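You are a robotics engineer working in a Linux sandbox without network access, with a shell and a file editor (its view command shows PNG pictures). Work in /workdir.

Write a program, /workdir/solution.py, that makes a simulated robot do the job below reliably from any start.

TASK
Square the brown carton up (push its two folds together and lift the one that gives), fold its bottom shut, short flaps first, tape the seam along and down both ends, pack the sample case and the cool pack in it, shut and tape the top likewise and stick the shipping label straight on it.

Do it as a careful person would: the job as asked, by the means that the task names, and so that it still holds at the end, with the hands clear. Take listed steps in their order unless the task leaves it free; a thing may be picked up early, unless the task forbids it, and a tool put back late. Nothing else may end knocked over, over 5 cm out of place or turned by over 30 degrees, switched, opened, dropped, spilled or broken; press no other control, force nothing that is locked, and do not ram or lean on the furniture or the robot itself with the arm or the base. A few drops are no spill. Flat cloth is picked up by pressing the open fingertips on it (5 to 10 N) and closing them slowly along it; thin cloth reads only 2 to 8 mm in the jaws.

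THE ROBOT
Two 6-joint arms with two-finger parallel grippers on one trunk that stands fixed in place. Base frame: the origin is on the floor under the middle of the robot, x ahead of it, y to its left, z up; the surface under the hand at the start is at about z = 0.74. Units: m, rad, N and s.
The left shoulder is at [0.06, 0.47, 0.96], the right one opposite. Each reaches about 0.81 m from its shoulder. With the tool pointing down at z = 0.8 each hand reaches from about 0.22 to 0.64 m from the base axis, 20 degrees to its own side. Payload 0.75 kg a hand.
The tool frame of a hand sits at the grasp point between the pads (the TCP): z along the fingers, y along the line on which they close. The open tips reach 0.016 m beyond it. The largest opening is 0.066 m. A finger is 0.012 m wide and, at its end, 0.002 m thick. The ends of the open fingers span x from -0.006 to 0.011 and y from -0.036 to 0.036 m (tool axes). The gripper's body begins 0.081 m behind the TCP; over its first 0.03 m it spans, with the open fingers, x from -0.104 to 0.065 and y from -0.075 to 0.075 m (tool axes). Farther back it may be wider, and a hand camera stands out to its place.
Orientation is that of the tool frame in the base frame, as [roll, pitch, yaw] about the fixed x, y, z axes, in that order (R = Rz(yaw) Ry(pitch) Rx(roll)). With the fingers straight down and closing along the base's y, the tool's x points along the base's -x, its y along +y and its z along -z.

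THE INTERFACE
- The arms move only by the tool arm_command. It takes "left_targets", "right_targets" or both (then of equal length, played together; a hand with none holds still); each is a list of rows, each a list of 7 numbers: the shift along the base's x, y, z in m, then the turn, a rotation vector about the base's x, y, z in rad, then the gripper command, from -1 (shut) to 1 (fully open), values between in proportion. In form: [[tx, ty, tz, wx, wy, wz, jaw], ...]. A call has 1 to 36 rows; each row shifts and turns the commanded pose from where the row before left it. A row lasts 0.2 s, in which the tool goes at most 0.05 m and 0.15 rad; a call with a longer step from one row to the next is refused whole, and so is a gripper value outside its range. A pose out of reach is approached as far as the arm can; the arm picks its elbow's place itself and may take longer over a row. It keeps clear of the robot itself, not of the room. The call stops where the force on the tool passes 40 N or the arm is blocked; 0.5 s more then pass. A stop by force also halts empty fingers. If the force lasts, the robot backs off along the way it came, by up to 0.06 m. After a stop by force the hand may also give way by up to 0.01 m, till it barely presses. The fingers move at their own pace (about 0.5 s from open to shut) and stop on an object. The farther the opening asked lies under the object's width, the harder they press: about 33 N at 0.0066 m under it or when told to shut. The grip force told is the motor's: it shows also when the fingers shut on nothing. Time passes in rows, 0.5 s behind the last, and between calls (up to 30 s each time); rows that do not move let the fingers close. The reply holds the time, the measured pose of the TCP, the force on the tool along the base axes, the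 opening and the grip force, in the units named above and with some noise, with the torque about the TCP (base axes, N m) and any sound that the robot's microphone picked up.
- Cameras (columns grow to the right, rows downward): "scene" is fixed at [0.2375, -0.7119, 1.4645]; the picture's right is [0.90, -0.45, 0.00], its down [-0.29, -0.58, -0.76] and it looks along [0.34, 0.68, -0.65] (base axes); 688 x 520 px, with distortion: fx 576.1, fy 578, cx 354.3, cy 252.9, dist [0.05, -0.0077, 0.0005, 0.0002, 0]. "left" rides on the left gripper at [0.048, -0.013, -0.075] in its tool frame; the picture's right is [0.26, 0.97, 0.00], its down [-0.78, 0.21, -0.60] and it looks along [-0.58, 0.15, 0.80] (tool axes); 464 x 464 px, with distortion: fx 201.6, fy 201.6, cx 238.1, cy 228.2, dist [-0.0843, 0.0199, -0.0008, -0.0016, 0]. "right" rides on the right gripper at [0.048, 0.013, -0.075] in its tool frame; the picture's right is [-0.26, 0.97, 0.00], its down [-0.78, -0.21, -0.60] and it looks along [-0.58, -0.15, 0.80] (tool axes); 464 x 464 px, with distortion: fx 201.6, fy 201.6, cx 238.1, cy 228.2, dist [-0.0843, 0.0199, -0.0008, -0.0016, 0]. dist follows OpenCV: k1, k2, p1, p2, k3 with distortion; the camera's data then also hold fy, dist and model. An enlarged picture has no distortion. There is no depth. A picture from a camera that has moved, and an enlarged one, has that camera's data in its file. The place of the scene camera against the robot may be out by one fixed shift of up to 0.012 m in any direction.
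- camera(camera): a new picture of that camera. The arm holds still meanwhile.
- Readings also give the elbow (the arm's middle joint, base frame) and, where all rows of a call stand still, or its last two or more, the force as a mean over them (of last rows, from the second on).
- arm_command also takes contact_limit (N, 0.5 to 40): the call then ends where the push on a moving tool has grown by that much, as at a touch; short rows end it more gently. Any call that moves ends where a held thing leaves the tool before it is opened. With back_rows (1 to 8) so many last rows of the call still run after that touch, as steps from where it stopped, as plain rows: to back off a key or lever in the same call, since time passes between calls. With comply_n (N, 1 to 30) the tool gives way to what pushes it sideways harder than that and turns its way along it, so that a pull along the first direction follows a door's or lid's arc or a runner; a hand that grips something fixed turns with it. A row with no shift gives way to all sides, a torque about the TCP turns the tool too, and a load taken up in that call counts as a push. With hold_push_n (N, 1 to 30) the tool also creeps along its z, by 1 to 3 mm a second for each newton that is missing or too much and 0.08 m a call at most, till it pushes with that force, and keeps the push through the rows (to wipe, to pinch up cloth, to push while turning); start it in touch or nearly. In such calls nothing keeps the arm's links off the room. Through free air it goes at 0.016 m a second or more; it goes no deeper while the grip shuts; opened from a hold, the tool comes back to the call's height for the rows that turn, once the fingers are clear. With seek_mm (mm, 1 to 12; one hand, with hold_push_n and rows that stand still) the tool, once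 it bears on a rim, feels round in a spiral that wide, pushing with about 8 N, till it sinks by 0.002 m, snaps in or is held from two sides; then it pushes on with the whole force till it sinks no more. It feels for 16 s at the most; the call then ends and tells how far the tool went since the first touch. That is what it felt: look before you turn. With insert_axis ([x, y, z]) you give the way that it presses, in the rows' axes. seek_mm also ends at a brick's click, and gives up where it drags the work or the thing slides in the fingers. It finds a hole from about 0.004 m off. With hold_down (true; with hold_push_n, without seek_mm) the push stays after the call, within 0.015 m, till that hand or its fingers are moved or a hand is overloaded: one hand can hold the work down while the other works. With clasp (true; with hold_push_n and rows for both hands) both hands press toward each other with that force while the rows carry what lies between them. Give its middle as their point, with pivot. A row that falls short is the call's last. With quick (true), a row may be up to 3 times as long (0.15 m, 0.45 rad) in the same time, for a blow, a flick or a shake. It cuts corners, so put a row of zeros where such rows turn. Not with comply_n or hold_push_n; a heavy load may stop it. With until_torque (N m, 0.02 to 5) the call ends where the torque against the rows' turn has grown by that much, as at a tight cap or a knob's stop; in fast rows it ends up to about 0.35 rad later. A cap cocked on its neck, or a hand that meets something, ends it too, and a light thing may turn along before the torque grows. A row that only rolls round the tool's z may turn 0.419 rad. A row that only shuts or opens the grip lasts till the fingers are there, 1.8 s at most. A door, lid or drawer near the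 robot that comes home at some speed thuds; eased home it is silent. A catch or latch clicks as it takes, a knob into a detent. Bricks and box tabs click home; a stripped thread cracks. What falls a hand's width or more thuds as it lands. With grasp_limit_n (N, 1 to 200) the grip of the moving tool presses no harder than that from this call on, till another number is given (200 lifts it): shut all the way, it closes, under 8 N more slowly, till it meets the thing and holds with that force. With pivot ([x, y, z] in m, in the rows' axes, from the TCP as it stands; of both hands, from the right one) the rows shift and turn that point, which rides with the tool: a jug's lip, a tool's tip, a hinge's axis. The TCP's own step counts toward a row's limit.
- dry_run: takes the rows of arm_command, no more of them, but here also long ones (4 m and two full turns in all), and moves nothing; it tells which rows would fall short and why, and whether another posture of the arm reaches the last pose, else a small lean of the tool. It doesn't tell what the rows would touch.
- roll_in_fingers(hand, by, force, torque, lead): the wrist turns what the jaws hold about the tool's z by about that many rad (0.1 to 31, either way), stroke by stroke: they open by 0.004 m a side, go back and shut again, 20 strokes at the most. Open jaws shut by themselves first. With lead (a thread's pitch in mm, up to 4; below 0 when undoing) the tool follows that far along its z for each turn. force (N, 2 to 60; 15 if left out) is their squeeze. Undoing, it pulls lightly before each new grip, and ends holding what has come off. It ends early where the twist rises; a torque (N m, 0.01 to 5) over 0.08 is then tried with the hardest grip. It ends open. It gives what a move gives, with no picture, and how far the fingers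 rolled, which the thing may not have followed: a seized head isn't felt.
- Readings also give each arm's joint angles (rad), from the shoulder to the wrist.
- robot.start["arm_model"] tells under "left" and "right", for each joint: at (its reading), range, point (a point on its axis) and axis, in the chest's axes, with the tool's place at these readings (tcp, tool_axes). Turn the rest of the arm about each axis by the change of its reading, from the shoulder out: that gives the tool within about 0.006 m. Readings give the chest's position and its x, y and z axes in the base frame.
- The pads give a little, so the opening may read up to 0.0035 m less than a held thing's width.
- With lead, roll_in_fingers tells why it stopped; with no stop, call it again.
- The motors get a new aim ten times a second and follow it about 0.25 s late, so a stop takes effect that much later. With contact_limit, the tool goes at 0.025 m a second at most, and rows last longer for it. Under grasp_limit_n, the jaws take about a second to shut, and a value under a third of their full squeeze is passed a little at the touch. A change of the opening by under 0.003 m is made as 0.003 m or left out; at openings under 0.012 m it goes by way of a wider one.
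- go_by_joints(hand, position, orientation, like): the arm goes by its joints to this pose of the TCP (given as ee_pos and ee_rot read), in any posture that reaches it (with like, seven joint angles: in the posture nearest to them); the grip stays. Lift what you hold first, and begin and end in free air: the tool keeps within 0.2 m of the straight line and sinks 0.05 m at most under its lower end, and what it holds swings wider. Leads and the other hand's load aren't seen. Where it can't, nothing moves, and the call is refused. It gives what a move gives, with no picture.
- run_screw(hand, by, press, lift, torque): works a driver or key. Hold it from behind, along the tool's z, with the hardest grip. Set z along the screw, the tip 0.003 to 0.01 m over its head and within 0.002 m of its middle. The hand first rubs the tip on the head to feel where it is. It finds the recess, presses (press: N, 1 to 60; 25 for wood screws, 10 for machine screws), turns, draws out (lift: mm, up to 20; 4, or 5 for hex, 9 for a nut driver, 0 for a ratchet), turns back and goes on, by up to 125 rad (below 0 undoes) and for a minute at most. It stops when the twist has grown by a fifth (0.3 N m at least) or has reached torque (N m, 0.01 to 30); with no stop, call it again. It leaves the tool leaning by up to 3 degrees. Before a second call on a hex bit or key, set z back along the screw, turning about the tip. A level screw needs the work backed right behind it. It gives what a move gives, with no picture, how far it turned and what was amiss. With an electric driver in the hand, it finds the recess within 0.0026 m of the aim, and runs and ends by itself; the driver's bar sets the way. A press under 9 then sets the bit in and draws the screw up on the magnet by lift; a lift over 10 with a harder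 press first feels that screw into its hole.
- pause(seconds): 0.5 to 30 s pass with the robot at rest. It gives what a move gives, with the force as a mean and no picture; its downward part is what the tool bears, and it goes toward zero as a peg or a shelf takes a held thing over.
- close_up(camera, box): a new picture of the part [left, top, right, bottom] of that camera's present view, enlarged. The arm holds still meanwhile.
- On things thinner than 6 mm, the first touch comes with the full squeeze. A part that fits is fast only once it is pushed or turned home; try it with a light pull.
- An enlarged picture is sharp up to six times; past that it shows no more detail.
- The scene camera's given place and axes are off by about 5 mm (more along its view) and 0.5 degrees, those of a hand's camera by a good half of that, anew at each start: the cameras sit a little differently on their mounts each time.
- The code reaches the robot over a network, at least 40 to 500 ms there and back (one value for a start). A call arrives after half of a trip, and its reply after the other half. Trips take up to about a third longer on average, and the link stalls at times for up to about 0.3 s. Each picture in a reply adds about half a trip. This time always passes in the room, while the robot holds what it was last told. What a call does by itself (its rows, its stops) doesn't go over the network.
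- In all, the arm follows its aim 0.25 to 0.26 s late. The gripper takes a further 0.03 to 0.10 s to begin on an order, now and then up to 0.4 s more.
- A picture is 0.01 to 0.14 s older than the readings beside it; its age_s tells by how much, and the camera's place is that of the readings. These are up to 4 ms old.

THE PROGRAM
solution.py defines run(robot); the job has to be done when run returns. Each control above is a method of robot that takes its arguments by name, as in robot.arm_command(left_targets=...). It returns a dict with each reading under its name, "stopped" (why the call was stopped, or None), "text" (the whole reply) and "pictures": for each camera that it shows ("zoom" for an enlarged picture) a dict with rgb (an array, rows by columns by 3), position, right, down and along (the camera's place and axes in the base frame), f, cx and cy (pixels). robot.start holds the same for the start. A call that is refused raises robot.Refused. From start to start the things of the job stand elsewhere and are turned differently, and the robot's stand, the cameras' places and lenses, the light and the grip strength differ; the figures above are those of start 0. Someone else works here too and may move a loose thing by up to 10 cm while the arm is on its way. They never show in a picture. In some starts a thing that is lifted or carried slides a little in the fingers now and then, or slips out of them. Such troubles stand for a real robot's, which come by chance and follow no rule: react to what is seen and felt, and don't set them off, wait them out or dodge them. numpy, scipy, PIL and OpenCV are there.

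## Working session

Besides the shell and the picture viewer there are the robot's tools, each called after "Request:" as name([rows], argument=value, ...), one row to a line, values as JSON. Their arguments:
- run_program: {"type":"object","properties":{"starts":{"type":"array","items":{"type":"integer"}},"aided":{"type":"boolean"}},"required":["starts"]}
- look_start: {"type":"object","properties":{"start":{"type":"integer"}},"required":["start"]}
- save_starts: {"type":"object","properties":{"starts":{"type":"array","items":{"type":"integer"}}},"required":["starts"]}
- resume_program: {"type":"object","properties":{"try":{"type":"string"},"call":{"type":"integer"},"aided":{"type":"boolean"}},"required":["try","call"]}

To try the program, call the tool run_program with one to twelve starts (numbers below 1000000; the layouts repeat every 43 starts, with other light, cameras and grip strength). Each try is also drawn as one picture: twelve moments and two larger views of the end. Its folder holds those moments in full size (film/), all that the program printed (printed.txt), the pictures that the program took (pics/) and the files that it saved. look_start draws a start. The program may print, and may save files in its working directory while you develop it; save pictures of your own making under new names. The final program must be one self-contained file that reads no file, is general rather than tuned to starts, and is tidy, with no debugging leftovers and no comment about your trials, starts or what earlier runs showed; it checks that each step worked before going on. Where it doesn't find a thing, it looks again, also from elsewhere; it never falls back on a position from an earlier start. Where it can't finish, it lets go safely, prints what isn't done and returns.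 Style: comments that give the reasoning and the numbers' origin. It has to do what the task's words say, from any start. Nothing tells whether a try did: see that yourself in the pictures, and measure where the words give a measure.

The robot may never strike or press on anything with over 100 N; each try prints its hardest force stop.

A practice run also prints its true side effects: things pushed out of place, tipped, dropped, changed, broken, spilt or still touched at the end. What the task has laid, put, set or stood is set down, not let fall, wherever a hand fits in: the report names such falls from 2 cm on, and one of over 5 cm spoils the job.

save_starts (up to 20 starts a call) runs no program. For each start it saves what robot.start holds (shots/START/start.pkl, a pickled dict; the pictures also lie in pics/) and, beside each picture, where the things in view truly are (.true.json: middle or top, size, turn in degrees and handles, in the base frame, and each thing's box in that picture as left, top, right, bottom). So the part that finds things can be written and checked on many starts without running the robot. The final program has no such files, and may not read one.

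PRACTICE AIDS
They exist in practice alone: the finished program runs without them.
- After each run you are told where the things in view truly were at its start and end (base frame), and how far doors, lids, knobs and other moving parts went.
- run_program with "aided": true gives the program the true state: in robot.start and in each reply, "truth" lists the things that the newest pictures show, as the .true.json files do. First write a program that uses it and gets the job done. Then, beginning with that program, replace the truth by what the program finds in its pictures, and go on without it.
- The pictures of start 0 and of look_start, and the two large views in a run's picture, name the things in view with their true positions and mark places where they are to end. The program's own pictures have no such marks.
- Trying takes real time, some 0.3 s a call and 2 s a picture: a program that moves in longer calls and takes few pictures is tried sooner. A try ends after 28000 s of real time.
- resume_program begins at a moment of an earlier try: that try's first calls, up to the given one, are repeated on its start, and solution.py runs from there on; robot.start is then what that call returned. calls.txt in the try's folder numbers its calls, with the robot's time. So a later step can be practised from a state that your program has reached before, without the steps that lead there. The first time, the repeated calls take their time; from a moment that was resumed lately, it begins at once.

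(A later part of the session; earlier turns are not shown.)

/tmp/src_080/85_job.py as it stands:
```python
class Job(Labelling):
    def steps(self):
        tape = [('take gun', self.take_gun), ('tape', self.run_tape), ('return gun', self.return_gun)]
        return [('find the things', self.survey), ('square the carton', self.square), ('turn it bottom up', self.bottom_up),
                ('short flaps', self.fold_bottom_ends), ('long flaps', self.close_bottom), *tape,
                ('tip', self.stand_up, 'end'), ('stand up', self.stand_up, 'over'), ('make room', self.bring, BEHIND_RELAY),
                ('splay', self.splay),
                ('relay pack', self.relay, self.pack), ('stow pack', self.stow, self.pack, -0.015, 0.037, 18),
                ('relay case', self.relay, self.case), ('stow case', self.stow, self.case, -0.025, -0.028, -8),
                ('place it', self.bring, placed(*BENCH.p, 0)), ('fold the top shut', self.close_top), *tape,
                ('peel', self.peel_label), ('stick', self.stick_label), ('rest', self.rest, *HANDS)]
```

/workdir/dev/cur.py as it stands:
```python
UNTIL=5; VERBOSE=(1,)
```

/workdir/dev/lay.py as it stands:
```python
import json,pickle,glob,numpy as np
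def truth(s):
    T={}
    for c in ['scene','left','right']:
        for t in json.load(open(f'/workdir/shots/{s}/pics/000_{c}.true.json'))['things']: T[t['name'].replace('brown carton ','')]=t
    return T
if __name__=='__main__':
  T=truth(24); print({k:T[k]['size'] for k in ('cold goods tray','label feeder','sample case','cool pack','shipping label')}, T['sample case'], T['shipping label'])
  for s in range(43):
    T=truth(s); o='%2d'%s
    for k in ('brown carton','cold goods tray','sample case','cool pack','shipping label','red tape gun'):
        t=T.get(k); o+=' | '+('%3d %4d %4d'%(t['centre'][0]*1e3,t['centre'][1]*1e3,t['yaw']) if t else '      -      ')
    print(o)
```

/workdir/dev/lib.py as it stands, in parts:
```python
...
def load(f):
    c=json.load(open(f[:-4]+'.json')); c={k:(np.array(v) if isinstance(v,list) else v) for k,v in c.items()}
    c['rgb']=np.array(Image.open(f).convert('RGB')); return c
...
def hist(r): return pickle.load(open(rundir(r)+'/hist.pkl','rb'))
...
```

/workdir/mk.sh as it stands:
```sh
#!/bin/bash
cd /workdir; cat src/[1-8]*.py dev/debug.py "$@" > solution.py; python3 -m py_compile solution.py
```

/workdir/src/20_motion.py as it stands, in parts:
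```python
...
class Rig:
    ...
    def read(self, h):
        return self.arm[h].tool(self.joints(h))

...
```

```bash
cd /workdir && sed -n 175,393p src/70_tape.py; cat src/85_job.py
```

```text
            way = [low.but(shift=(self.carton.rim.p[2] - TABLE - 0.015) * Z), low, end]
            margin, q = self.rate('right', way)
            if margin > 0.1 and self.gaps([self.cloud('right', self.arm['right'].solve(low, q), SHUT)]) > 0.018:
                break
        self.travel('right', way[0], q)
        self.move(dict(right=way[1:]), step=0.04)

    def return_gun(self):
        gun, arm = self.gun, self.arm['right']
        if self.gun_place and not arm.held:
            self.find(gun)
            self.retrieve_gun()
        if self.gun_place and arm.held:
            self.measure_held('right', GUN_SLIP)
            ways = gun_ways(self.gun_place, arm.held[1])
            turn = max(ways, key=lambda turn: min(self.rate('right', ways[turn][::-2])[0], 0.15))
            self.carry_low(ways[turn][-2].but(shift=0.04 * Z))
            self.measure_held('right', GUN_SLIP)
            way = gun_ways(self.gun_place, arm.held[1])[turn][-2::-1]
            self.settle(dict(right=way[0].but(shift=0.02 * Z)))
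            self.move(dict(right=way[0]), step=0.005)
            self.hold_gun(arm.held[1], False)
            self.move(dict(right=way[1:]), step=0.02, turn=0.08)
            # Relieved of its weight it comes straight in the fingers again, so it is looked at anew and slid home.
            self.measure_held('right', GUN_SLIP)
            self.settle(dict(right=self.gun_place @ arm.held[1]), 0.004, step=0.01, turn=0.06)
            self.release('right', 0.055)
            gun.put(self.gun_place)
            self.move(dict(right=self.goal('right').but(shift=0.1 * Z)))
            self.find(gun, ('right', 'scene'))
            if gun.rest != Gun.ON_PLATE or apart(gun.pose, self.gun_place) > 0.035:
                raise Trouble('the tape gun is not back in its place')
        self.gun_place = None

    def gun_at(self, x, z, slope, push=(0, 0), twist=0):
        """The tool's pose for the roller's axis at (x, z) from the rim, twisted on about the grip by some degrees.
        A gun that has slipped out of its plane is turned back into it as far as the wrist allows."""
        arm, rim = self.arm['right'], self.carton.rim
        seam = placed(*(rim @ (V(x, 0, z) + self.bias)), np.clip(rim.yaw, rad(-5), 0))
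        gun, slip = seam.R @ ry(-rad(slope)) @ np.column_stack([-Z, X, -Y]), rotvec(arm.held[1].R @ GUN_PLANE.T)
        for share in (1, 0.66, 0.33, 0):
            R = gun @ rot(slip * V(share, share, 1)) @ GUN_PLANE
            pose = Pose(seam.p - R @ (arm.held[1].inv() @ Gun.roller), rot(seam.R @ Y * rad(twist)) @ R, SHUT,
                        seam.R @ V(push[0], 0, push[1]))
            if arm.follow([pose], arm.q)[1] > 0.04:
                break
        return pose

    def wall_force(self, wall, idle):
        """How hard the roller presses on a short wall, from the wrist's torque and the roller's lever below the grip."""
        arm = self.arm['right']
        return OUTWARD[wall][0] * (idle - self.twist('right')) / -(self.gun_at(0, 0, SLOPE[wall]).R @ arm.point)[2]

    def find_wall(self, wall, z):
        """Bring the roller up to a short wall, see how the gun has yielded, and reckon from where the roller is then.
        A weak grip may yield all the way without the touch showing. Tells the idle torque."""
        end, arm, torques = OUTWARD[wall][0], self.arm['right'], []
        self.settle(dict(right=self.gun_at(end * (WALL + 0.015), z, SLOPE[wall])), step=0.008)
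        for gap in np.arange(0.012, -0.013, -0.003):
            self.move(dict(right=self.gun_at(end * (WALL + gap), z, SLOPE[wall])))
            torques.append(self.twist('right'))
            if self.wall_force(wall, np.median(torques)) > 0.9:
                break
        self.check_gun(GUN_CREEP)
        self.bias = V((self.carton.rim.inv() @ self.read('right') @ arm.point)[0] - end * WALL, *self.bias[1:])
        return np.median(torques)

    def roll_on_wall(self, wall, heights):
        """Press the roller on a short wall and roll through the heights. The tape takes from 4 N on, and the handle
        gives in the fingers by up to 25 degrees, so the hand twists on until the roller presses with 5 N. The soft arm
        is kept in its place meanwhile, and with it the roller. Tells the least force, and the last twist and shift."""
        end, idle, twist, shift, forces, paying_out = OUTWARD[wall][0], self.find_wall(wall, heights[0]), 0, ZERO, [], False
        for z in heights:
            for push in [5] * 2 if forces else [2, 4] + [5] * 10:
                pose = self.gun_at(end * WALL, z, SLOPE[wall], (-end * push, 0), end * twist)
                self.move(dict(right=pose.but(shift=shift)), step=0.005, turn=0.06)
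                shift = np.clip(shift + 0.7 * (pose.p - self.read('right').p), -0.012, 0.012)
                force, paying_out = self.wall_force(wall, idle), paying_out or self.heard('rip')
                if force > 4.9 or twist >= 28:
                    break
                if force < 1.5 and twist > 7:
                    raise Trouble('the roller has come off the wall')
                twist += 1.5 if push < 5 or forces else 3
            forces.append(force)
        if not paying_out:
            raise Trouble('no tape is heard coming off the roll')
        return min(forces), end * twist, shift

    def roll_on_top(self, stops, level):
        """A millimetre makes 2 N here, so the level is taken from where the hand comes to rest. The push bends
        the arm 4 mm to the right."""
        for last, x in zip(stops[:1] + stops, stops):
            pose = self.gun_at(x, level, 3, (0, -10)).but(shift=0.004 * Y)
            self.move(dict(right=pose), step=0.008)
            level += self.read('right').p[2] - pose.p[2]
            if abs(level - TOP) > 0.012 or last - x > 0.025 and not self.heard('rip'):
                raise Trouble('the roller lays no tape on the seam')
        return level

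    def run_tape(self):
        carton, at = self.carton, self.gun_at
        tilt = 48 if carton.stance == 'legs' else 42

        def over_seam(azimuth, z, force=0):
            # The nearer finger comes down 17 mm inside the end of its flap.
            x = -0.0845 - 0.033 * np.sin(rad(azimuth))
            return tip_at(V(x, 0, z + 0.006 * np.sin(rad(tilt))), lean(tilt, azimuth), OPEN, -force * Z)

        def straddle(z, force=0):
            return carton.rim @ over_seam(azimuth, z, force)

        def beside(z, force=0, y=0.05):
            return carton.rim @ tip_at(V(0.02, y, z + 0.0045), lean(48, -75, -1), SHUT, -force * Z)

        def go(step, **ways):
            self.move(ways, step=step, turn=0.06)

        # With a finger on each, the left hand holds the long flaps shut and the carton in its place. It points
        # along the seam as nearly as the arm's length allows.
        ways = {a: [over_seam(a, 0.1).but(shift=0.03 * Y), over_seam(a, 0.055), over_seam(a, 0)] for a in (-28, -32, -36, -40)}
        azimuth = max(ways, key=lambda a: min(self.rate('left', [carton.rim @ pose for pose in ways[a]], [carton])[0], 0.03))
        self.approach(carton, lambda: carton.rim, ('scene', 'left'), left={azimuth: ways[azimuth]})
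        self.settle(dict(left=straddle(0.055)))
        go(0.005, left=[straddle(z, force) for z, force in ((0.025, 3), (0.012, 6), (0.003, 8), (0.002, 14))])
        if self.read('left').p[2] > self.goal('left').p[2] + 0.008:
            raise Trouble('the long flaps do not shut')
        carton.expect(upper=(90, 1))
        self.confirm(carton, ('scene', 'left'))
        go(0.005, left=self.goal('left').but(push=carton.rim.R @ V(3, 0, -14)))

        # The hanging gun sags by 4 mm less than the arm's model says, and it swings some 5 mm to the left on the far wall.
        self.bias = V(0, -0.005, -0.004)
        way = [at(0.145, -0.04, 0).but(shift=-0.1 * Y), at(0.14, -0.05, 0), at(WALL, -0.05, 0, twist=20), at(WALL, 0, 0, twist=20),
               at(0.1, TOP, 0), at(-0.1, TOP, 3), at(-0.13, TOP, 55), at(-0.125, -0.06, 55, twist=-20), at(-WALL, -0.06, 28)]
        self.travel('right', way[0], self.rate('right', way, [carton])[1])
        self.settle(dict(right=at(0.142, -DROP, 0)), step=0.015)
        self.check_gun(GUN_SLIP)
        far, _, _ = self.roll_on_wall(FAR, np.linspace(-DROP, -0.006, 4))

        # The roller cannot climb round an edge under load, so it is lifted round.
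        go(0.005, right=[at(WALL, -0.003, 0), at(WALL, TOP + 0.008, 0)], left=self.goal('left').but(push=-14 * Z))
        self.check_gun(GUN_SLIP)
        self.bias = self.bias * V(1, 0, 1)
        self.settle(dict(right=at(0.093, TOP + 0.008, 0)))
        level = self.roll_on_top((0.093, 0.093, 0.09, 0.06, 0.03, 0, -0.057 - 0.066 * np.sin(rad(azimuth))), TOP)

        # The tape holds the flaps now; the left hand makes way and holds the carton from the side.
        self.move(dict(left=[straddle(0.002), straddle(0.04), straddle(0.08).but(shift=0.14 * Y, jaw=SHUT)]))
        way = [beside(0.08, y=0.13), beside(0.02), beside(0)]
        self.travel('left', way[0], self.rate('left', way, [carton])[1])
        self.settle(dict(left=way[1]))
        go(0.005, left=[beside(0.002), beside(0.002, 16)])
        level = self.roll_on_top((-0.07, -0.097), level)
        go(0.005, right=[at(-0.097, level, 3), at(-0.102, level + 0.006, 3)])
        self.bias = self.bias + (level - TOP) * Z
        go(0.03, right=[at(-0.115, TOP + 0.008, 35), at(-0.133, TOP, 55)])
        self.check_gun(GUN_CREEP)
        near, twist, shift = self.roll_on_wall(NEAR, np.linspace(-0.012, -DROP, 4))

        # Raising the handle brings the blade against the wall.
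        for slope in (42, 36, 30, 25, 20):
            go(0.03, right=at(-WALL, -DROP, slope, (3, 0), twist + 2).but(shift=shift))
            if self.heard('snap'):
                break
        go(0.015, right=at(-0.15, -0.05, 30))
        if min(far, near) < 4.2:
            raise Trouble('the tape has not been pressed on the end walls')

    def tape_seam(self):
        if self.arm['right'].held:      # a run that went wrong may have wrenched it in the fingers
            self.return_gun()
        self.bring(self.on_table(BENCH), 0.018, 6)
        self.take_gun()
        self.run_tape()
        self.let_go()
        # Without tape the long flaps spring back to 50 degrees.
        self.carton.expect(upper=(90, (0.5, 0.5, 10, 10)))
        self.find(self.carton, ('scene', 'left'))
        if self.carton.upper[LEFT:].min() < 70:
            raise Trouble('the tape does not hold the flaps')
        self.carton.expect(upper=(90, 0.5))

    def lacks_tape(self, wall):
        """Look at the upper 4 cm of a short wall, in four bands. On tape, log(R/G) is 0.14 or more above that of the card
        on both sides of it; the card itself varies by 0.05 at most."""
        rim, end = self.carton.rim, OUTWARD[wall][0]
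        middle = V(end * (LENGTH / 2 + BOARD), 0, -0.024)
        for distance, tilt, azimuth, roll in product((0.14, 0.2), (40, 30), (140, 125) if wall == FAR else (0, 25), (90, -90, 0)):
            pose = gaze(rim @ middle, distance, lean(tilt, azimuth) @ rz(rad(roll)))
            margin, q = self.rate('right', [pose])
            if margin > 0.1 and self.gaps([self.cloud('right', q, OPEN)]) > 0.015:
                break
        else:
            raise Trouble('the hand has no room to look at the end wall')
        self.travel('right', pose, q)
        view = self.view('right')
        spots = V(*[(0, y + dy, z + dz) for z, y, dy, dz in product(
            (0.012, 0.004, -0.004, -0.012), (-0.044, 0, 0.044), np.linspace(-0.008, 0.008, 9), np.linspace(-0.003, 0.003, 5))])
        u, v = np.clip(view.project(rim @ (middle + spots))[0], 0, view.size - 1).astype(int).T
        R, G, B = view.rgb[v, u].reshape(4, 3, -1, 3).mean(2).T
        tint, on_carton = np.log(R / G), (np.log(R / B) > 0.45).all(0)
        return (on_carton & (tint[1] - tint[::2].max(0) < 0.07)).any()

    def check_tape(self):
        """If an end wall has stayed bare, the seam is taped once more."""
        if self.arm['right'].held:
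            self.return_gun()
        for mended in (False, True):
            self.find(self.carton, ('scene', 'left'))
            bare = self.lacks_tape(FAR) or self.lacks_tape(NEAR)
            self.rest('right')
            if not bare:
                return
            if not mended:
                self.tape_seam()
                self.return_gun()
        raise Trouble('an end wall is bare')


# ---------------------------------------------------------------- the job

class Job(Labelling):

    def steps(self):
        """Each step begins by seeing how things stand, so it can be taken again if it goes wrong."""
        return [('find the things', self.survey),
                ('square the carton up', self.square),
                ('turn it bottom up', self.bottom_up),
                ("fold the bottom's short flaps", self.fold_bottom_ends),
                ("fold the bottom's long flaps", self.close_bottom),
                ('tape the bottom', self.tape_seam),
                ('lay the tape gun aside', self.return_gun),
                ("see that the bottom's tape goes down both ends", self.check_tape),
                ('tip the carton on its end', partial(self.tip, 'end')),
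                ('stand it upright', partial(self.tip, 'over')),
                ('open its top wide', self.open_top),
                ('pack the cool pack', partial(self.stow, self.pack, -0.015, 0.037, 18)),
                ('pack the sample case', partial(self.stow, self.case, -0.025, -0.028, -8)),
                ('fold the top shut', self.close_top),
                ('tape the top', self.tape_seam),
                ('put the tape gun back', self.return_gun),
                ("see that the top's tape goes down both ends", self.check_tape),
                ('stick the label on', self.label_carton),
                ('take the hands away', partial(self.rest, *HANDS))]

    def recover(self):
        with suppress(Trouble):
            self.let_go()
            if self.carton.seen:
                self.take_stock()

    def attempt(self, what, step):
        for _ in range(5):
            try:
                step()
                return True
            except Trouble as trouble:
                print('Could not %s: %s.' % (what, trouble))
                self.recover()
        return False

    def give_up(self):
        for step in (self.put_items_down, self.put_label_back, self.return_gun, self.let_go):
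            with suppress(Trouble):
                step()
```

```bash
cd /workdir && cat dev/debug.py; cat rs.sh; ls dev; ls -d runs/115* tries/115* 2>/dev/null; ls
```

```text
# ======== debug harness
import sys, pickle, time, types, os, io, traceback
np.set_printoptions(precision=3, suppress=True, linewidth=200)
_m=sys.modules.setdefault('sol',types.ModuleType('sol'))
def _register():
    for k,v in list(globals().items()):
        if isinstance(v,type) and k[0].isupper() and v.__module__==Pose.__module__ and k!='Rotation': setattr(_m,k,v)
    for v in list(vars(_m).values()):
        if isinstance(v,type): v.__module__='sol'
def mm(v): return re.sub(r' +',' ',str(np.round(np.asarray(v)*1e3).astype(int))).replace('[ ','[')
def ints(v): return re.sub(r' +',' ',str(np.round(np.asarray(v)).astype(int))).replace('[ ','[')
NAMES={'carton':'brown carton','tape gun':'red tape gun'}
class DJob(Job):
    verbose=False; moved=None
    def __init__(s,robot):
        s.n=0; s.T={}; s.fresh={}; s.npic=0; s.hist=[]; s.note(robot.start); super().__init__(robot)
    def note(s,r):
        if r.get('truth') is not None and (r.get('truth') or not s.fresh):
            s.fresh={t['name'].replace('brown carton ',''):t for t in r['truth']}; s.T.update(s.fresh)
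    def state(s): return {k:v for k,v in s.__dict__.items() if k not in('robot','hist','verbose')}|{'reply':{k:v for k,v in s.reply.items() if k!='pictures'}}
    def call(s,name,**k):
        r=super().call(name,**k); s.n+=1; s.note(r)
        s.hist.append((s.n,name,k,{a:b for a,b in r.items() if a not in('pictures','truth')}))
        if name in('camera','close_up'): s.npic+=1
        why=(r.get('stopped') or '')+' '.join(l for l in r['text'].split('\n') if 'out of reach' in l)
        if why and 'as was asked' not in why: print('  STOP',s.n,why[:160])
        for l in r['text'].split('\n'):
            if 'heard' in l and 'rip' not in l: print('  [%d]'%s.n,l[:100])
        return r
    def move(s,ways,*a,**k):
        r=super().move(ways,*a,**k)
        if s.verbose and k.get('step')!=.048: s.show('mv',['right'] if 'right' in ways and s.arm['right'].held else list(ways))
        return r
    def errors(s,thing):
        t=s.T.get(NAMES.get(thing.name,thing.name))
        if not t: return ''
        if thing is s.carton:
            if thing.stance=='tube': return 'e%s %.1f'%(mm(thing.x[:2]-t['centre'][:2]),deg(wrap(thing.x[2]-rad(t['yaw']))))+' | '+s.flaps()
            try: l,r=[V(*s.T[k+' wall']['centre']) for k in HANDS]
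            except KeyError: return ''
            return 'e%s %.1f'%(mm(thing.pose.p-(l+r)/2),deg(wrap(thing.x[2]-np.arctan2(*(r-l)[1::-1]),np.pi)))+' | '+s.flaps()
        return 'e%s %.1f'%(mm(thing.pose.p-t['centre']),deg(wrap(thing.x[2]-rad(t['yaw']+90*(thing is s.label)),np.pi)))
    def flaps(s):
        o=''
        for k,t in sorted(s.T.items()):
            if 'now' in t and abs(t['now'])>=1 and k not in ('right wall','left wall'): o+=''.join(w[0] for w in k.split()[:2])+':%d '%(t['now'] if k!='back wall' else 180-t['now'])
        return o
    def measure(s,thing,views,*a,**k):
        t=s.T.get(NAMES.get(thing.name,thing.name))
        if t and thing.seen and thing is not s.carton and norm(thing.x[:2]-t['centre'][:2])>.03: s.moved!=thing.name and setattr(s,'moved',thing.name) is None and print('  MOVED',thing.name,mm(V(*t['centre'][:2])-thing.x[:2]))
        x0=thing.x.copy(); was=thing.seen
        FITS.clear(); t0=time.process_time(); ok=super().measure(thing,views,*a,**k); f=FITS[-1] if FITS else None
        x=thing.x
        if ok and was and norm(x[:2]-x0[:2])>.03: print('  JUMP',thing.name,mm(x[:2]-x0[:2]))
        print('  [%d] %s %s %s'%(s.n,'saw' if ok else 'MISSED',thing.name,''.join(w.eye.name[0] for w in views)),' '.join('%.2f/%d'%(f.share,f.met) for f in FITS),
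              (mm(x[:2])+' %.0f '%deg(x[2])+(ints(deg(x[3:8]))+' ' if thing is s.carton else '')+s.errors(thing)) if ok else '')
        LOOKS.append(pickle.dumps(dict(n=s.n,ok=ok,thing=thing,fit=f,pictures=[(w.eye.name,w.n,w.q) for w in views],optics=s.optics,T=s.T)))
        return ok
    def view(s,name):
        w=super().view(name); w.n=s.n; return w
    def rate(s,h,way,skip=(),bend=None):
        r=super().rate(h,way,skip,bend); s.last_rate=getattr(s,'last_rate',[])[-30:]+[r[0]]; return r
    def approach(s,thing,origin,cameras=CAMERAS,bend=None,**o):
        c=super().approach(thing,origin,cameras,bend,**o)
        print('  approach',{h[0]:(k,int(100*s.rate(h,[origin()@p for p in o[h][k]],[thing],bend)[0])) for h,k in c.items()}); return c
    def roller(s):
        a=s.arm['right']; T=s.read('right'); G=T@a.held[1].inv(); K=s.carton.rim
        o='est%s s%.0f'%(mm(K.inv()@(G@Gun.roller)),deg(np.arctan2(G.R[0,0],-G.R[2,0])))
        g=s.fresh.get('red tape gun')
        try:
            c=V(*g['centre']); d=unit(V(*g['handles'][0])-c); w=-T.R[:,2]; w=unit(w-d*(w@d)); e=np.cross(w,d); u=-.984*d+.178*e; v=-.178*d-.984*e
            l,r=[V(*s.T[k+' wall']['centre']) for k in HANDS]; Kt=Pose((l+r)/2+HEIGHT/2*Z,K.R)
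            o+=' true%s s%.0f'%(mm(Kt.inv()@(c+Gun.roller[0]*u+Gun.roller[1]*v)),deg(np.arctan2(u[0],-u[2])))+' o%.0f/%.0f'%(deg(np.arcsin(u@K.R[:,1])),deg(np.arcsin(G.R[:,0]@K.R[:,1])))
        except (KeyError,TypeError): pass
        return o+' T%.2f w%.0f'%(s.twist('right'),1e3*s.width('right'))
    def measure_held(s,h,*a,**k):
        ok=super().measure_held(h,*a,**k); f=FITS[-1]; th,g=s.arm[h].held
        print('  [%d] held %.2f/%d d%s %s'%(s.n,f.share,f.met,mm(f.x[:3]),ints(deg(f.x[3:]))),s.roller() if th is s.gun else ''); return ok
    def see_label(s,e,*a):
        r=super().see_label(e,*a); f=FITS[-1]; print('  [%d] LABEL %.2f/%d'%(s.n,f.share,f.met),mm(f.x[:3]),deg(f.x[3:]).round(1),'dyaw %.1f'%deg(r.yaw-e.yaw) if r else ''); return r
    def roll_on_wall(s,*a):
        n=len(s.hist); r=super().roll_on_wall(*a); print('  [%d] WALL %.1f tw%.0f sh%s rips%d b%s'%(s.n,r[0],r[1],mm(r[2]),sum('rip' in l for x in s.hist[n:] for l in x[3]['text'].split('\n') if 'heard' in l),mm(s.bias)),s.roller()); return r
    def find_wall(s,*a):
        r=super().find_wall(*a); print('  [%d] FOUND idle%.2f'%(s.n,r),s.roller()); return r
    def lacks_tape(s,wall):
        r=super().lacks_tape(wall); print('  [%d] END'%s.n,'NF'[wall],'BARE' if r else 'taped'); return r
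    def recover(s):
        print('  RETRY',s.n,np.round(getattr(s,'last_rate',[])[-4:],2)); s.show(); s.pic(); v=s.verbose; s.verbose=False; super().recover(); s.verbose=v
    def pic(s,cam='scene'): return s.call('camera',camera=cam)['pictures'][cam]
    def zoom_at(s,p,half=0.2):
        c=SCENE[0]; d=np.asarray(p)-c['position']; z=d@c['along']
        u=c['cx']+c['f']*(d@c['right'])/z; v=c['cy']+c['f']*(d@c['down'])/z; w=half*c['f']/z
        try: s.call('close_up',camera='scene',box=[int(b) for b in (max(0,u-w*1.33),max(0,v-w),min(688,u+w*1.33),min(520,v+w))])
        except s.robot.Refused: pass
    def show(s,tag='',hands=HANDS):
        o='  [%d] %s'%(s.n,tag)
        if hands==['right'] and s.arm['right'].held and s.arm['right'].held[0] is s.gun: return print(o,s.roller(),'rip'*s.heard('rip'))
        for h in hands:
            r=s.read(h); g=s.goal(h); o+=' |%s%s e%s F%s w%.0f'%(h[0],mm(r.p),mm(r.p-g.p),ints(s.reply[h+'_contact_force']),1e3*s.width(h))
        c=s.fresh.get('brown carton')
        print(o,('C%s y%d t%s '%(mm(c['centre']),c['yaw'],c['tilt'])+s.flaps()) if c else '')
FITS=[]; LOOKS=[]; SCENE=[]
_fit=Fit.__init__
def _init(self,*a,**k): _fit(self,*a,**k); FITS.append(self)
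Fit.__init__=_init
RESUME=None; UNTIL=99; VERBOSE=(); SNAP=(6,8,9,12,13,15,18)
def before(b): pass
def midway(b,n,jaws):
    b.n=n; b.reply=b.robot.start; b.note(b.robot.start)
    for h,j in zip(HANDS,jaws): b.arm[h].goal=b.arm[h].goal.but(jaw=j)
    b.trim(*HANDS)
def extra(b): pass
def run(robot):
    cv2.setNumThreads(1); sys.stdout=open('log.txt','w',buffering=1); _register(); states={}; first=0
    if RESUME:
        old=pickle.load(open(f'/workdir/runs/{RESUME[0]}/states.pkl','rb')); first=RESUME[1]
        states={k:v for k,v in old.items() if k=='scene' or k<first}; SCENE.append(old['scene'])
        b=DJob.__new__(DJob); b.__dict__.update(pickle.loads(old[first])); b.robot=robot; b.hist=[]; b.npic=0; b.fixtures=ROOM+b.fixtures[-1:]
    else:
        b=DJob(robot); SCENE.append({k:v for k,v in robot.start['pictures']['scene'].items() if k!='rgb'})
    states['scene']=SCENE[0]; t0=time.time()
    try:
        before(b)
        for i,(what,step) in enumerate(b.steps()):
            if i<first: continue
            states[i]=pickle.dumps(b.state()); print('== %d %s (call %d, t %.0f, real %.0f)'%(i,what,b.n,b.reply['t'],time.time()-t0))
            if i>=UNTIL: break
            b.verbose=i in VERBOSE
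            if not b.attempt(what,step) and (step not in(b.return_gun,b.check_tape) or b.arm['right'].held): b.verbose=False; b.give_up(); raise Trouble('gave up')
            b.verbose=False
            if i in SNAP: b.zoom_at(b.carton.pose.p,.15)
        else:
            states[i+1]=pickle.dumps(b.state()); print('== %d ALL DONE (call %d, t %.0f, real %.0f)'%(i+1,b.n,b.reply['t'],time.time()-t0))
        extra(b)
    except Trouble as e:
        print('TROUBLE',b.n,e,np.round(getattr(b,'last_rate',[])[-6:],2)); b.show(); b.pic(); b.pic('left'); b.pic('right')
    except Exception: print('CRASH',traceback.format_exc()[-900:])
    finally:
        pickle.dump(b.hist,open('hist.pkl','wb')); pickle.dump(states,open('states.pkl','wb')); pickle.dump(LOOKS,open('looks.pkl','wb'))
#!/bin/bash
# rs.sh run step until [verbose steps]: build for a resume and print the call number
cd /workdir; R=$(basename runs/$1*); echo "RESUME=('$R',$2); UNTIL=$3; VERBOSE=($4,)" | sed 's/(,)/()/' > dev/cur.py; ./mk.sh dev/cur.py $5
grep -h "^== $2 " runs/$R/log.txt | tail -1; echo $R
base.py
bot.py
c1.py
c2.py
cal.pkl
cmd.py
cur.py
debug.py
debug_old.py
dry.py
e1.py
e10.py
e11.py
e12.py
e13.py
e14.py
e15.py
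e16.py
e17.py
e18.py
e19.py
e2.py
e20.py
e21.py
e22.py
e23.py
e24.py
e25.py
e26.py
e27.py
e28.py
e29.py
e3.py
e30.py
e31.py
e32.py
e33.py
e34.py
e35.py
e36.py
e37.py
e38.py
e4.py
e40.py
e41.py
e42.py
e5.py
e6.py
e7.py
e8.py
e9.py
ed.py
edges.pkl
ends.py
f1.py
far.py
fin.py
final_v1.py
fit1.py
fit2.py
fit3.py
fit4.py
g1.py
h.py
known.pkl
known.py
l1.py
lay.py
lib.py
n1.py
n2.py
n3.py
off.py
p1.py
p2.py
pitch.py
pp.py
reach.py
s0.py
s1.py
s2.py
s3.py
s4.py
s5.py
sat.py
t1.py
t10.py
t11.py
t2.py
t3.py
t4.py
t5.py
t6.py
t7.py
t8.py
t9.py
tow.py
unused.py
v1.py
v2.py
v3.py
v4.py
v5.py
v6.py
v7.py
v8.py
vis.py
w.py
walls.py
x1.py
x2.py
x3.py
x4.py
x5.py
x6.py
x7.py
runs/115_start3143
runs/115_start3157
runs/115_start3169
runs/115_start3173
__pycache__
brief.sh
dev
fail.sh
last.sh
logs.sh
mk.sh
pics
res.sh
rs.sh
runs
sheet.py
short.sh
shots
solution.py
src
src_old_1031
st.sh
start0
tape.sh
tl.sh
```

```bash
cd /workdir && for s in 3157 3169 3173 3143; do echo "--- $s"; sed -n '/^== 5/,$p' runs/115_start$s/log.txt | cut -c1-170 | grep -v "^  \[[0-9]*\] mv" | head -34; done; cat dev/x6.py
```

```text
--- 3157
== 5 tape the bottom (call 204, t 292, real 273)
  [208] saw tape gun rs 0.93/200 [496 -485] 22 e[-4 -1 0] -0.5
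  approach {'r': (-45, 25)}
  [211] saw tape gun rs 0.89/224 [496 -485] 22 e[-4 -1 0] -0.4
  [221] held 0.83/109 d[-8 0 9] [0 -5 0] est[279 -361 -123] s47 true[281 -357 -124] s47 o-19/-20 T0.24 w22
  RETRY 224 [0.25 0.25 0.25 0.25]
  [224]  |l[308 179 1036] e[-1 3 1] F[1 -2 0] w66 |r[493 -406 995] e[-1 0 4] F[4 0 -2] w60 C[381 -210 864] y-3 t90 bb:53 bt:1 bw:88 fb:53 lb:94 rb:93 
  [236] saw carton slrlr 0.88/426 [386 -136] -3 [89 86 86 52 53] e[0 0 -1] -0.2 | bb:53 bt:1 bw:88 fb:53 lb:94 rb:93 
  [236] saw carton slrlr 0.89/427 [387 -136] -3 [89 86 88 52 53] e[0 0 -1] -0.2 | bb:53 bt:1 bw:88 fb:53 lb:94 rb:93 
  [236] saw carton slrlr 0.89/428 [387 -136] -3 [89 86 88 52 53] e[0 0 -1] -0.2 | bb:53 bt:1 bw:88 fb:53 lb:94 rb:93 
  [236] saw carton slrlr 0.89/428 [387 -136] -3 [89 86 88 52 53] e[0 0 -1] -0.2 | bb:53 bt:1 bw:88 fb:53 lb:94 rb:93 
## LIES [424 -418 789] yaw171 tilt90 handle[92 -15 -17] 238
  MOVED tape gun [-72 67]
  [241] MISSED tape gun slr 0.05/9 0.18/24 0.24/33 0.16/26 0.25/26 0.24/24 0.24/25 0.53/54 0.53/54 0.53/54 
  JUMP tape gun [-77 49]
  [245] saw tape gun rs 0.05/11 0.24/42 0.24/47 0.24/43 0.21/28 0.22/29 0.41/42 0.75/108 [419 -436] 170 e[-5 -18 -20] -0.9
  [248] MISSED tape gun rs 0.44/96 0.13/33 0.25/55 0.25/55 0.16/29 0.13/20 0.40/57 0.44/96 0.44/96 0.44/96 
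Could not: the tape gun is not in the right hand
  RETRY 256 [0.08 0.03 0.   0.17]
  [256]  |l[308 175 1046] e[0 0 7] F[0 -1 -1] w66 |r[477 -431 772] e[-1 -1 -1] F[1 0 2] w66 C[381 -210 864] y-3 t90 bb:53 bt:1 bw:88 fb:53 lb:94 rb:93 
  [268] saw carton slrlr 0.90/418 [387 -136] -4 [89 86 86 53 52] e[0 0 -1] -0.3 | bb:53 bt:1 bw:88 fb:53 lb:94 rb:93 
  [268] saw carton slrlr 0.91/414 [387 -136] -4 [89 86 86 53 52] e[0 0 -1] -0.3 | bb:53 bt:1 bw:88 fb:53 lb:94 rb:93 
  [268] saw carton slrlr 0.91/414 [387 -136] -4 [89 86 86 53 52] e[1 0 -1] -0.3 | bb:53 bt:1 bw:88 fb:53 lb:94 rb:93 
  [268] saw carton slrlr 0.91/414 [387 -136] -4 [89 86 86 53 52] e[1 0 -1] -0.3 | bb:53 bt:1 bw:88 fb:53 lb:94 rb:93 
  [271] saw tape gun slr 0.61/71 [415 -436] 171 e[-3 -19 -20] -0.2
  [274] MISSED tape gun rs 0.47/103 0.19/42 0.26/59 0.15/32 0.10/19 0.13/23 0.41/58 0.47/104 0.46/101 0.46/101 
Could not: the tape gun is not in the right hand
  RETRY 285 [0.08 0.03 0.   0.17]
  [285]  |l[306 177 1036] e[-1 2 1] F[0 -2 0] w66 |r[473 -429 773] e[-1 -1 0] F[-2 0 2] w66 C[381 -210 864] y-3 t90 bb:53 bt:1 bw:88 fb:53 lb:94 rb:93 
  [297] saw carton slrlr 0.87/407 [387 -136] -3 [89 86 86 51 53] e[1 0 -1] -0.3 | bb:53 bt:1 bw:88 fb:53 lb:94 rb:93 
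  [297] saw carton slrlr 0.87/406 [387 -136] -3 [89 86 88 51 52] e[1 0 -1] -0.3 | bb:53 bt:1 bw:88 fb:53 lb:94 rb:93 
  [297] saw carton slrlr 0.87/406 [387 -136] -3 [89 86 88 51 52] e[1 0 -1] -0.3 | bb:53 bt:1 bw:88 fb:53 lb:94 rb:93 
  [297] saw carton slrlr 0.88/407 [387 -136] -3 [89 86 88 51 52] e[1 0 -1] -0.3 | bb:53 bt:1 bw:88 fb:53 lb:94 rb:93 
  [300] saw tape gun slr 0.62/70 [414 -438] 172 e[-2 -19 -20] -0.4
--- 3169
== 5 tape the bottom (call 197, t 323, real 292)
  [201] saw tape gun rs 0.97/200 [461 -388] -4 e[0 4 0] -0.0
  approach {'r': (-15, 25)}
  [206] saw tape gun rs 0.91/204 [461 -388] -4 e[0 4 0] 0.0
  [218] held 0.85/89 d[-5 0 1] [0 1 0] est[224 -331 -121] s47 true[221 -327 -123] s46 o-11/-12 T0.21 w22
  RETRY 221 [0.25 0.25 0.25 0.25]
  [221]  |l[310 179 1036] e[-2 1 1] F[1 -2 -1] w66 |r[439 -367 959] e[-1 0 -2] F[1 0 1] w60 C[382 -214 864] y-2 t90 bb:53 bw:88 fb:53 lb:92 rb:92 
  [233] saw carton slrlr 0.88/390 [389 -135] -2 [88 86 86 53 53] e[2 5 -1] -0.1 | bb:53 bw:88 fb:53 lb:92 rb:92 
  [233] saw carton slrlr 0.88/392 [389 -135] -2 [88 86 86 53 53] e[2 5 -1] -0.1 | bb:53 bw:88 fb:53 lb:92 rb:92 
  [233] saw carton slrlr 0.88/392 [389 -135] -2 [88 86 86 53 53] e[3 5 -1] -0.1 | bb:53 bw:88 fb:53 lb:92 rb:92 
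  [233] saw carton slrlr 0.88/390 [389 -135] -2 [88 86 86 53 53] e[3 5 -1] -0.1 | bb:53 bw:88 fb:53 lb:92 rb:92 
## LIES [333 -374 789] yaw-165 tilt90 handle[90 24 -17] 235
  MOVED tape gun [-128 14]
  JUMP tape gun [-123 1]
  [238] saw tape gun slr 0.08/13 0.27/38 0.10/17 0.15/20 0.29/32 0.24/27 0.41/32 0.76/94 [338 -387] -166 e[5 -13 -20] -0.9
  STOP 239 stopped in row 9 (right hand): the force on the tool passed its limit at 40 N (the readings are from after the stop); the commanded pose is now the measured on
Could not: stopped in row 9 (right hand): the force on the tool passed its limit at 40 N (the readings are from after the stop); the commanded pose is now the measured on
  RETRY 239 [-0.76 -1.   -1.16  0.12]
  [239]  |l[309 179 1036] e[0 0 0] F[1 0 1] w66 |r[388 -357 820] e[0 0 0] F[1 0 -2] w48 C[382 -214 864] y-2 t90 bb:53 bw:88 fb:53 lb:92 rb:92 
  [251] saw carton slrlr 0.88/404 [390 -135] -2 [88 86 86 51 52] e[3 5 -1] -0.0 | bb:53 bw:88 fb:53 lb:92 rb:92 
  [251] saw carton slrlr 0.88/403 [390 -135] -2 [88 86 88 51 52] e[3 5 -1] -0.1 | bb:53 bw:88 fb:53 lb:92 rb:92 
  [251] saw carton slrlr 0.88/404 [390 -135] -2 [88 86 88 51 52] e[3 5 -1] -0.1 | bb:53 bw:88 fb:53 lb:92 rb:92 
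  [251] saw carton slrlr 0.88/403 [390 -135] -2 [88 86 88 51 52] e[3 5 -1] -0.1 | bb:53 bw:88 fb:53 lb:92 rb:92 
  [254] saw tape gun slr 0.74/90 [338 -385] -164 e[6 -13 -20] -0.9
  [258] MISSED tape gun rs 0.46/99 0.18/37 0.22/47 0.32/73 0.19/25 0.38/51 0.39/52 0.45/97 0.46/99 0.25/47 
Could not: the right hand is held up
  RETRY 262 [-0.76 -1.   -1.17  0.25]
  [262]  |l[310 172 1044] e[0 0 5] F[2 0 -1] w66 |r[396 -362 805] e[5 0 11] F[-1 -3 21] w48 C[382 -214 864] y-2 t90 bb:53 bw:88 fb:53 lb:92 rb:92 
  [275] saw carton slrlr 0.89/419 [389 -135] -2 [88 86 86 52 53] e[3 5 -1] -0.3 | bb:53 bw:88 fb:53 lb:92 rb:92 
  [275] saw carton slrlr 0.89/419 [390 -135] -2 [88 86 88 52 53] e[3 5 -1] -0.3 | bb:53 bw:88 fb:53 lb:92 rb:92 
  [275] saw carton slrlr 0.88/422 [390 -135] -2 [88 93 88 52 53] e[3 5 -1] -0.3 | bb:53 bw:88 fb:53 lb:92 rb:92 
  [275] saw carton slrlr 0.88/422 [390 -135] -2 [88 93 88 52 53] e[3 5 -1] -0.3 | bb:53 bw:88 fb:53 lb:92 rb:92 
  [278] saw tape gun slr 0.77/97 [338 -384] -163 e[7 -13 -20] -1.1
  [282] MISSED tape gun rs 0.47/104 0.22/47 0.21/44 0.32/75 0.39/54 0.36/48 0.37/49 0.47/104 0.47/104 0.24/44 
--- 3173
== 5 tape the bottom (call 180, t 297, real 276)
  [184] saw tape gun rs 0.94/212 [468 -505] -21 e[1 -1 0] 0.7
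  approach {'r': (0, 19)}
  [187] saw tape gun rs 0.89/231 [468 -505] -21 e[1 -1 0] 0.7
  [199] held 0.82/102 d[-7 0 -1] [0 1 0] est[241 -472 -124] s46 true[236 -470 -126] s46 o-10/-11 T0.26 w22
  RETRY 202 [0.25 0.25 0.19 0.25]
  [202]  |l[309 177 1036] e[-2 2 0] F[-1 -1 0] w66 |r[401 -354 987] e[1 1 1] F[2 0 -2] w60 C[379 -213 864] y-6 t90 bb:53 bw:87 fb:53 lb:92 rb:92 
  [214] saw carton slrlr 0.89/502 [388 -139] -5 [87 86 86 53 53] e[-1 1 -1] 0.2 | bb:53 bw:87 fb:53 lb:92 rb:92 
  [214] saw carton slrlr 0.89/490 [389 -139] -5 [87 86 88 53 53] e[-1 1 -1] 0.2 | bb:53 bw:87 fb:53 lb:92 rb:92 
  [214] saw carton slrlr 0.89/487 [389 -139] -5 [87 86 88 52 53] e[-1 0 -1] 0.2 | bb:53 bw:87 fb:53 lb:92 rb:92 
  [214] saw carton slrlr 0.88/462 [389 -139] -5 [87 86 88 52 52] e[0 0 -1] 0.2 | bb:53 bw:87 fb:53 lb:92 rb:92 
## LIES [349 -363 789] yaw176 tilt90 handle[94 -6 -17] 216
  MOVED tape gun [-119 142]
  JUMP tape gun [-120 124]
  [219] saw tape gun slr 0.00/0 0.09/17 0.09/15 0.10/17 0.17/18 0.18/18 0.22/22 0.66/77 [347 -381] -185 e[-2 -18 -20] -0.6
  [222] saw tape gun rs 0.62/117 [352 -377] -184 e[0 -17 -21] 1.1
Could not: the tape gun is not in the right hand
  RETRY 233 [-0.82 -1.06 -1.24  0.16]
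  [233]  |l[307 178 1037] e[-1 2 1] F[1 -2 0] w66 |r[410 -364 772] e[0 0 -1] F[-2 -1 2] w66 C[379 -213 864] y-6 t90 bb:53 bw:87 fb:53 lb:92 rb:92 
  [245] saw carton slrlr 0.89/495 [389 -139] -5 [87 86 86 52 53] e[-1 0 -1] 0.1 | bb:53 bw:87 fb:53 lb:92 rb:92 
  [245] saw carton slrlr 0.89/495 [389 -139] -5 [87 86 88 52 53] e[-1 0 -1] 0.1 | bb:53 bw:87 fb:53 lb:92 rb:92 
  [245] saw carton slrlr 0.89/495 [389 -139] -5 [87 86 88 52 53] e[-1 0 -1] 0.1 | bb:53 bw:87 fb:53 lb:92 rb:92 
  [245] saw carton slrlr 0.89/495 [389 -139] -5 [87 86 88 52 53] e[-1 0 -1] 0.1 | bb:53 bw:87 fb:53 lb:92 rb:92 
  [248] saw tape gun slr 0.65/73 [347 -384] -182 e[-1 -19 -20] -0.3
  [251] saw tape gun rs 0.58/102 [348 -383] -183 e[0 -19 -20] -1.1
Could not: the tape gun is not in the right hand
  RETRY 262 [-0.82 -1.05 -1.24  0.16]
  [262]  |l[310 176 1042] e[0 0 6] F[0 -2 0] w66 |r[406 -369 773] e[0 0 0] F[-2 -2 2] w66 C[379 -213 864] y-6 t90 bb:53 bw:87 fb:53 lb:92 rb:92 
  [274] saw carton slrlr 0.91/506 [389 -139] -6 [87 86 86 52 52] e[0 0 -1] 0.1 | bb:53 bw:87 fb:53 lb:92 rb:92 
  [274] saw carton slrlr 0.91/506 [389 -139] -6 [87 86 89 52 52] e[0 0 -1] 0.1 | bb:53 bw:87 fb:53 lb:92 rb:92 
  [274] saw carton slrlr 0.91/506 [389 -139] -6 [87 86 89 52 52] e[0 0 -1] 0.1 | bb:53 bw:87 fb:53 lb:92 rb:92 
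  [274] saw carton slrlr 0.91/506 [389 -139] -6 [87 86 89 52 52] e[0 0 -1] 0.1 | bb:53 bw:87 fb:53 lb:92 rb:92 
  [277] saw tape gun slr 0.57/64 [340 -385] -182 e[-1 -19 -20] -0.3
  [280] MISSED tape gun rs 0.54/102 0.26/52 0.24/49 0.26/52 0.08/17 0.12/23 0.12/23 0.54/102 0.54/102 0.54/102 
--- 3143
== 5 tape the bottom (call 221, t 410, real 365)
  [225] saw tape gun rs 0.95/206 [534 -476] -16 e[-2 -1 0] 0.1
  approach {'r': (-15, 25)}
  [230] saw tape gun rs 0.87/218 [533 -475] -16 e[-3 0 0] 0.2
  [242] held 0.99/104 d[-3 0 3] [0 1 1] est[264 -441 -121] s44 true[264 -438 -120] s44 o-21/-21 T0.26 w22
  RETRY 245 [0.25 0.25 0.25 0.25]
  [245]  |l[306 178 1036] e[-2 2 2] F[2 -2 0] w66 |r[388 -309 992] e[0 0 2] F[3 -1 -3] w60 C[392 -210 864] y-1 t90 bb:53 bw:87 fb:53 ft:1 lb:93 rb:92 
  JUMP carton [4 35]
  [257] saw carton slrlr 0.91/383 [400 -101] -0 [87 86 86 53 53] e[-1 0 -1] -0.2 | bb:53 bw:87 fb:53 lb:93 rb:92 
  JUMP carton [5 34]
  [257] saw carton slrlr 0.90/380 [401 -102] -0 [87 87 89 53 53] e[0 -1 -1] -0.3 | bb:53 bw:87 fb:53 lb:93 rb:92 
  JUMP carton [5 34]
  [257] saw carton slrlr 0.90/382 [401 -102] -0 [87 85 89 53 53] e[0 -1 -1] -0.3 | bb:53 bw:87 fb:53 lb:93 rb:92 
  JUMP carton [5 34]
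  [257] saw carton slrlr 0.90/383 [401 -102] -0 [87 85 89 53 53] e[0 -1 -1] -0.3 | bb:53 bw:87 fb:53 lb:93 rb:92 
## LIES [358 -282 769] yaw-159 tilt0 handle[81 50 0] 259
  MOVED tape gun [-175 193]
  JUMP tape gun [-177 191]
  [262] saw tape gun slr 0.00/1 0.81/118 [356 -284] -159 e[-2 -2 0] 0.5
  [266] saw tape gun rs 0.82/162 [356 -283] -159 e[-2 -1 0] 0.2
Could not: the tape gun is not in the right hand
  RETRY 277 [-0.66 -0.88 -1.16  0.19]
  [277]  |l[309 177 1037] e[-2 2 1] F[1 -1 0] w66 |r[407 -248 773] e[3 0 0] F[0 0 0] w66 C[398 -175 864] y0 t90 bb:53 bw:87 fb:53 lb:93 rb:92 
  [290] saw carton slrlr 0.88/389 [401 -102] -0 [88 86 86 53 53] e[0 -1 -1] -0.2 | bb:53 bw:87 fb:53 lb:93 rb:92 
  [290] saw carton slrlr 0.88/389 [401 -102] -0 [87 87 89 53 53] e[0 -1 -1] -0.2 | bb:53 bw:87 fb:53 lb:93 rb:92 
  [290] saw carton slrlr 0.88/389 [401 -102] -0 [88 87 89 53 53] e[0 -1 -1] -0.2 | bb:53 bw:87 fb:53 lb:93 rb:92 
  [290] saw carton slrlr 0.88/388 [401 -102] -0 [88 87 89 53 53] e[0 -1 -1] -0.2 | bb:53 bw:87 fb:53 lb:93 rb:92 
  [293] saw tape gun slr 0.79/115 [355 -282] -158 e[-2 -1 0] 0.6
  [297] saw tape gun rs 0.82/169 [356 -282] -159 e[-1 -1 0] 0.3
Could not: the tape gun is not in the right hand
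  RETRY 309 [-0.67 -0.88 -1.16  0.18]
  [309]  |l[312 174 1037] e[2 0 1] F[-1 0 1] w66 |r[400 -247 771] e[-3 0 -1] F[2 0 1] w65 C[398 -175 864] y0 t90 bb:53 bw:87 fb:53 lb:93 rb:92 
  [322] saw carton slrlr 0.88/375 [401 -103] -0 [87 86 86 52 52] e[0 -2 -1] -0.3 | bb:53 bw:87 fb:53 lb:93 rb:92 
  [322] saw carton slrlr 0.86/372 [401 -103] -0 [87 85 89 52 52] e[0 -2 -1] -0.3 | bb:53 bw:87 fb:53 lb:93 rb:92 
def before(b): b.gun.x=np.r_[b.gun.x[:3],0]
```

```bash
cd /workdir && cat > /tmp/w.py <<'E'
import sys
exec(open('/workdir/dev/lib.py').read())
for s,rng in ((3157,(250,257)),(3173,(226,234)),(3143,(270,278)),(3143,(302,310))):
    H=pickle.load(open(f'/workdir/runs/115_start{s}/hist.pkl','rb'))
    print(s,[(n,round(r['right_grip_width']*1e3,1)) for n,name,k,r in H if rng[0]<=n<rng[1] and 'right_grip_width' in r])
E
python3 /tmp/w.py; grep -n "def ease" -A22 src/20_motion.py; grep -n "def bear" -A24 src/20_motion.py;  grep -n "def tip_at" -A16 src/*.py
```

```text
3157 [(250, 47.6), (251, 47.6), (252, 47.6), (253, 47.6), (254, 47.6), (255, 36.0), (256, 66.0)]
3173 [(226, 47.7), (227, 47.7), (228, 47.7), (229, 47.7), (230, 47.7), (231, 47.7), (232, 38.8), (233, 65.7)]
3143 [(270, 47.9), (271, 47.9), (272, 47.9), (273, 47.9), (274, 47.9), (275, 47.9), (276, 29.0), (277, 66.0)]
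3143 [(302, 47.9), (303, 47.9), (304, 47.9), (305, 47.9), (306, 47.9), (307, 47.9), (308, 29.4), (309, 65.3)]
252:    def ease(self, h, pose):
253-        """Go where the way should be free, in legs so short that running into something presses only lightly."""
254-        start = self.goal(h)
255-        self.bear({h: dense([start, pose], int(norm(pose.p - start.p) / 0.012) + 1)[1:]}, 0, jam=0.008)
256-        self.settle({h: pose})
257-
258-    def feel(self, poses):
259-        """Come down on what lies within a centimetre of where each pose expects it, and tell how much higher it lies.
260-        The force is too uncertain to show a light touch, but the fingertips no longer follow."""
261-        heights, sinking = {h: np.inf for h in poses}, list(poses)
262-        for z in np.arange(0.006, -0.015, -0.0025):
263-            self.move({h: poses[h].but(shift=z * Z) for h in sinking}, step=0.004)
264-            before, heights = heights, {h: (self.read(h) @ (TIP * Z) - poses[h] @ (TIP * Z))[2] for h in poses}
265-            sinking = [h for h in sinking if before[h] - heights[h] > 0.0005 or heights[h] < z + 0.001]
266-            if not sinking:
267-                return heights
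268-        raise Trouble('the %s hand does not come down on anything' % sinking[0])
269-
270-    def swing(self, h, qs, jaw):
271-        """Go through free air by a close series of joint angles. Rows cannot take the wrist through its straight
272-        position, so the robot's own joint move is used for that stretch."""
273-        arm, way = self.arm[h], []
274-        for q in qs:
238:    def bear(self, ways, most, jam=0.022):
239-        """Follow paths against a load that is not well known: after each leg the hands push harder or less hard,
240-        by what they lag, up to most newtons on top of what was planned. Gives up where a hand lags as if jammed."""
241-        extra = {h: ZERO for h in ways}
242-        for legs in zip(*ways.values()):
243-            self.move({h: leg.but(push=leg.push + extra[h]) for h, leg in zip(ways, legs)}, step=0.008)
244-            for h, leg in zip(ways, legs):
245-                arm = self.arm[h]
246-                lag = leg @ arm.point - self.read(h) @ arm.point
247-                if norm(lag) > jam:
248-                    raise Trouble('the %s hand is held up' % h)
249-                extra[h] = extra[h] + 0.6 * arm.stiffness() @ lag
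250-                extra[h] *= min(1, most / (norm(extra[h]) + 1e-9))
251-
252-    def ease(self, h, pose):
253-        """Go where the way should be free, in legs so short that running into something presses only lightly."""
254-        start = self.goal(h)
255-        self.bear({h: dense([start, pose], int(norm(pose.p - start.p) / 0.012) + 1)[1:]}, 0, jam=0.008)
256-        self.settle({h: pose})
257-
258-    def feel(self, poses):
259-        """Come down on what lies within a centimetre of where each pose expects it, and tell how much higher it lies.
260-        The force is too uncertain to show a light touch, but the fingertips no longer follow."""
261-        heights, sinking = {h: np.inf for h in poses}, list(poses)
262-        for z in np.arange(0.006, -0.015, -0.0025):
src/20_motion.py:18:def tip_at(p, R, jaw=SHUT, push=ZERO):
src/20_motion.py-19-    """The tool pose that has the fingertips at p."""
src/20_motion.py-20-    return Pose(p - TIP * R[:, 2], R, jaw, push)
src/20_motion.py-21-
src/20_motion.py-22-
src/20_motion.py-23-def leading_corner(R, normal):
src/20_motion.py-24-    """The corner of the fingertips that meets a surface first. They reach 9 mm toward the camera."""
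src/20_motion.py-25-    return min((x * R[:, 0] for x in (-0.0012, 0.0088)), key=lambda corner: corner @ normal)
src/20_motion.py-26-
src/20_motion.py-27-
src/20_motion.py-28-def touching(p, normal, R, jaw=SHUT, push=ZERO):
src/20_motion.py-29-    """The tool pose that has the fingertips over p, their leading corner on a surface through p."""
src/20_motion.py-30-    return tip_at(p - normal * (leading_corner(R, normal) @ normal), R, jaw, push)
src/20_motion.py-31-
src/20_motion.py-32-
src/20_motion.py-33-def flipped(q):
src/20_motion.py-34-    """The other posture of the wrist that gives the same pose."""
```

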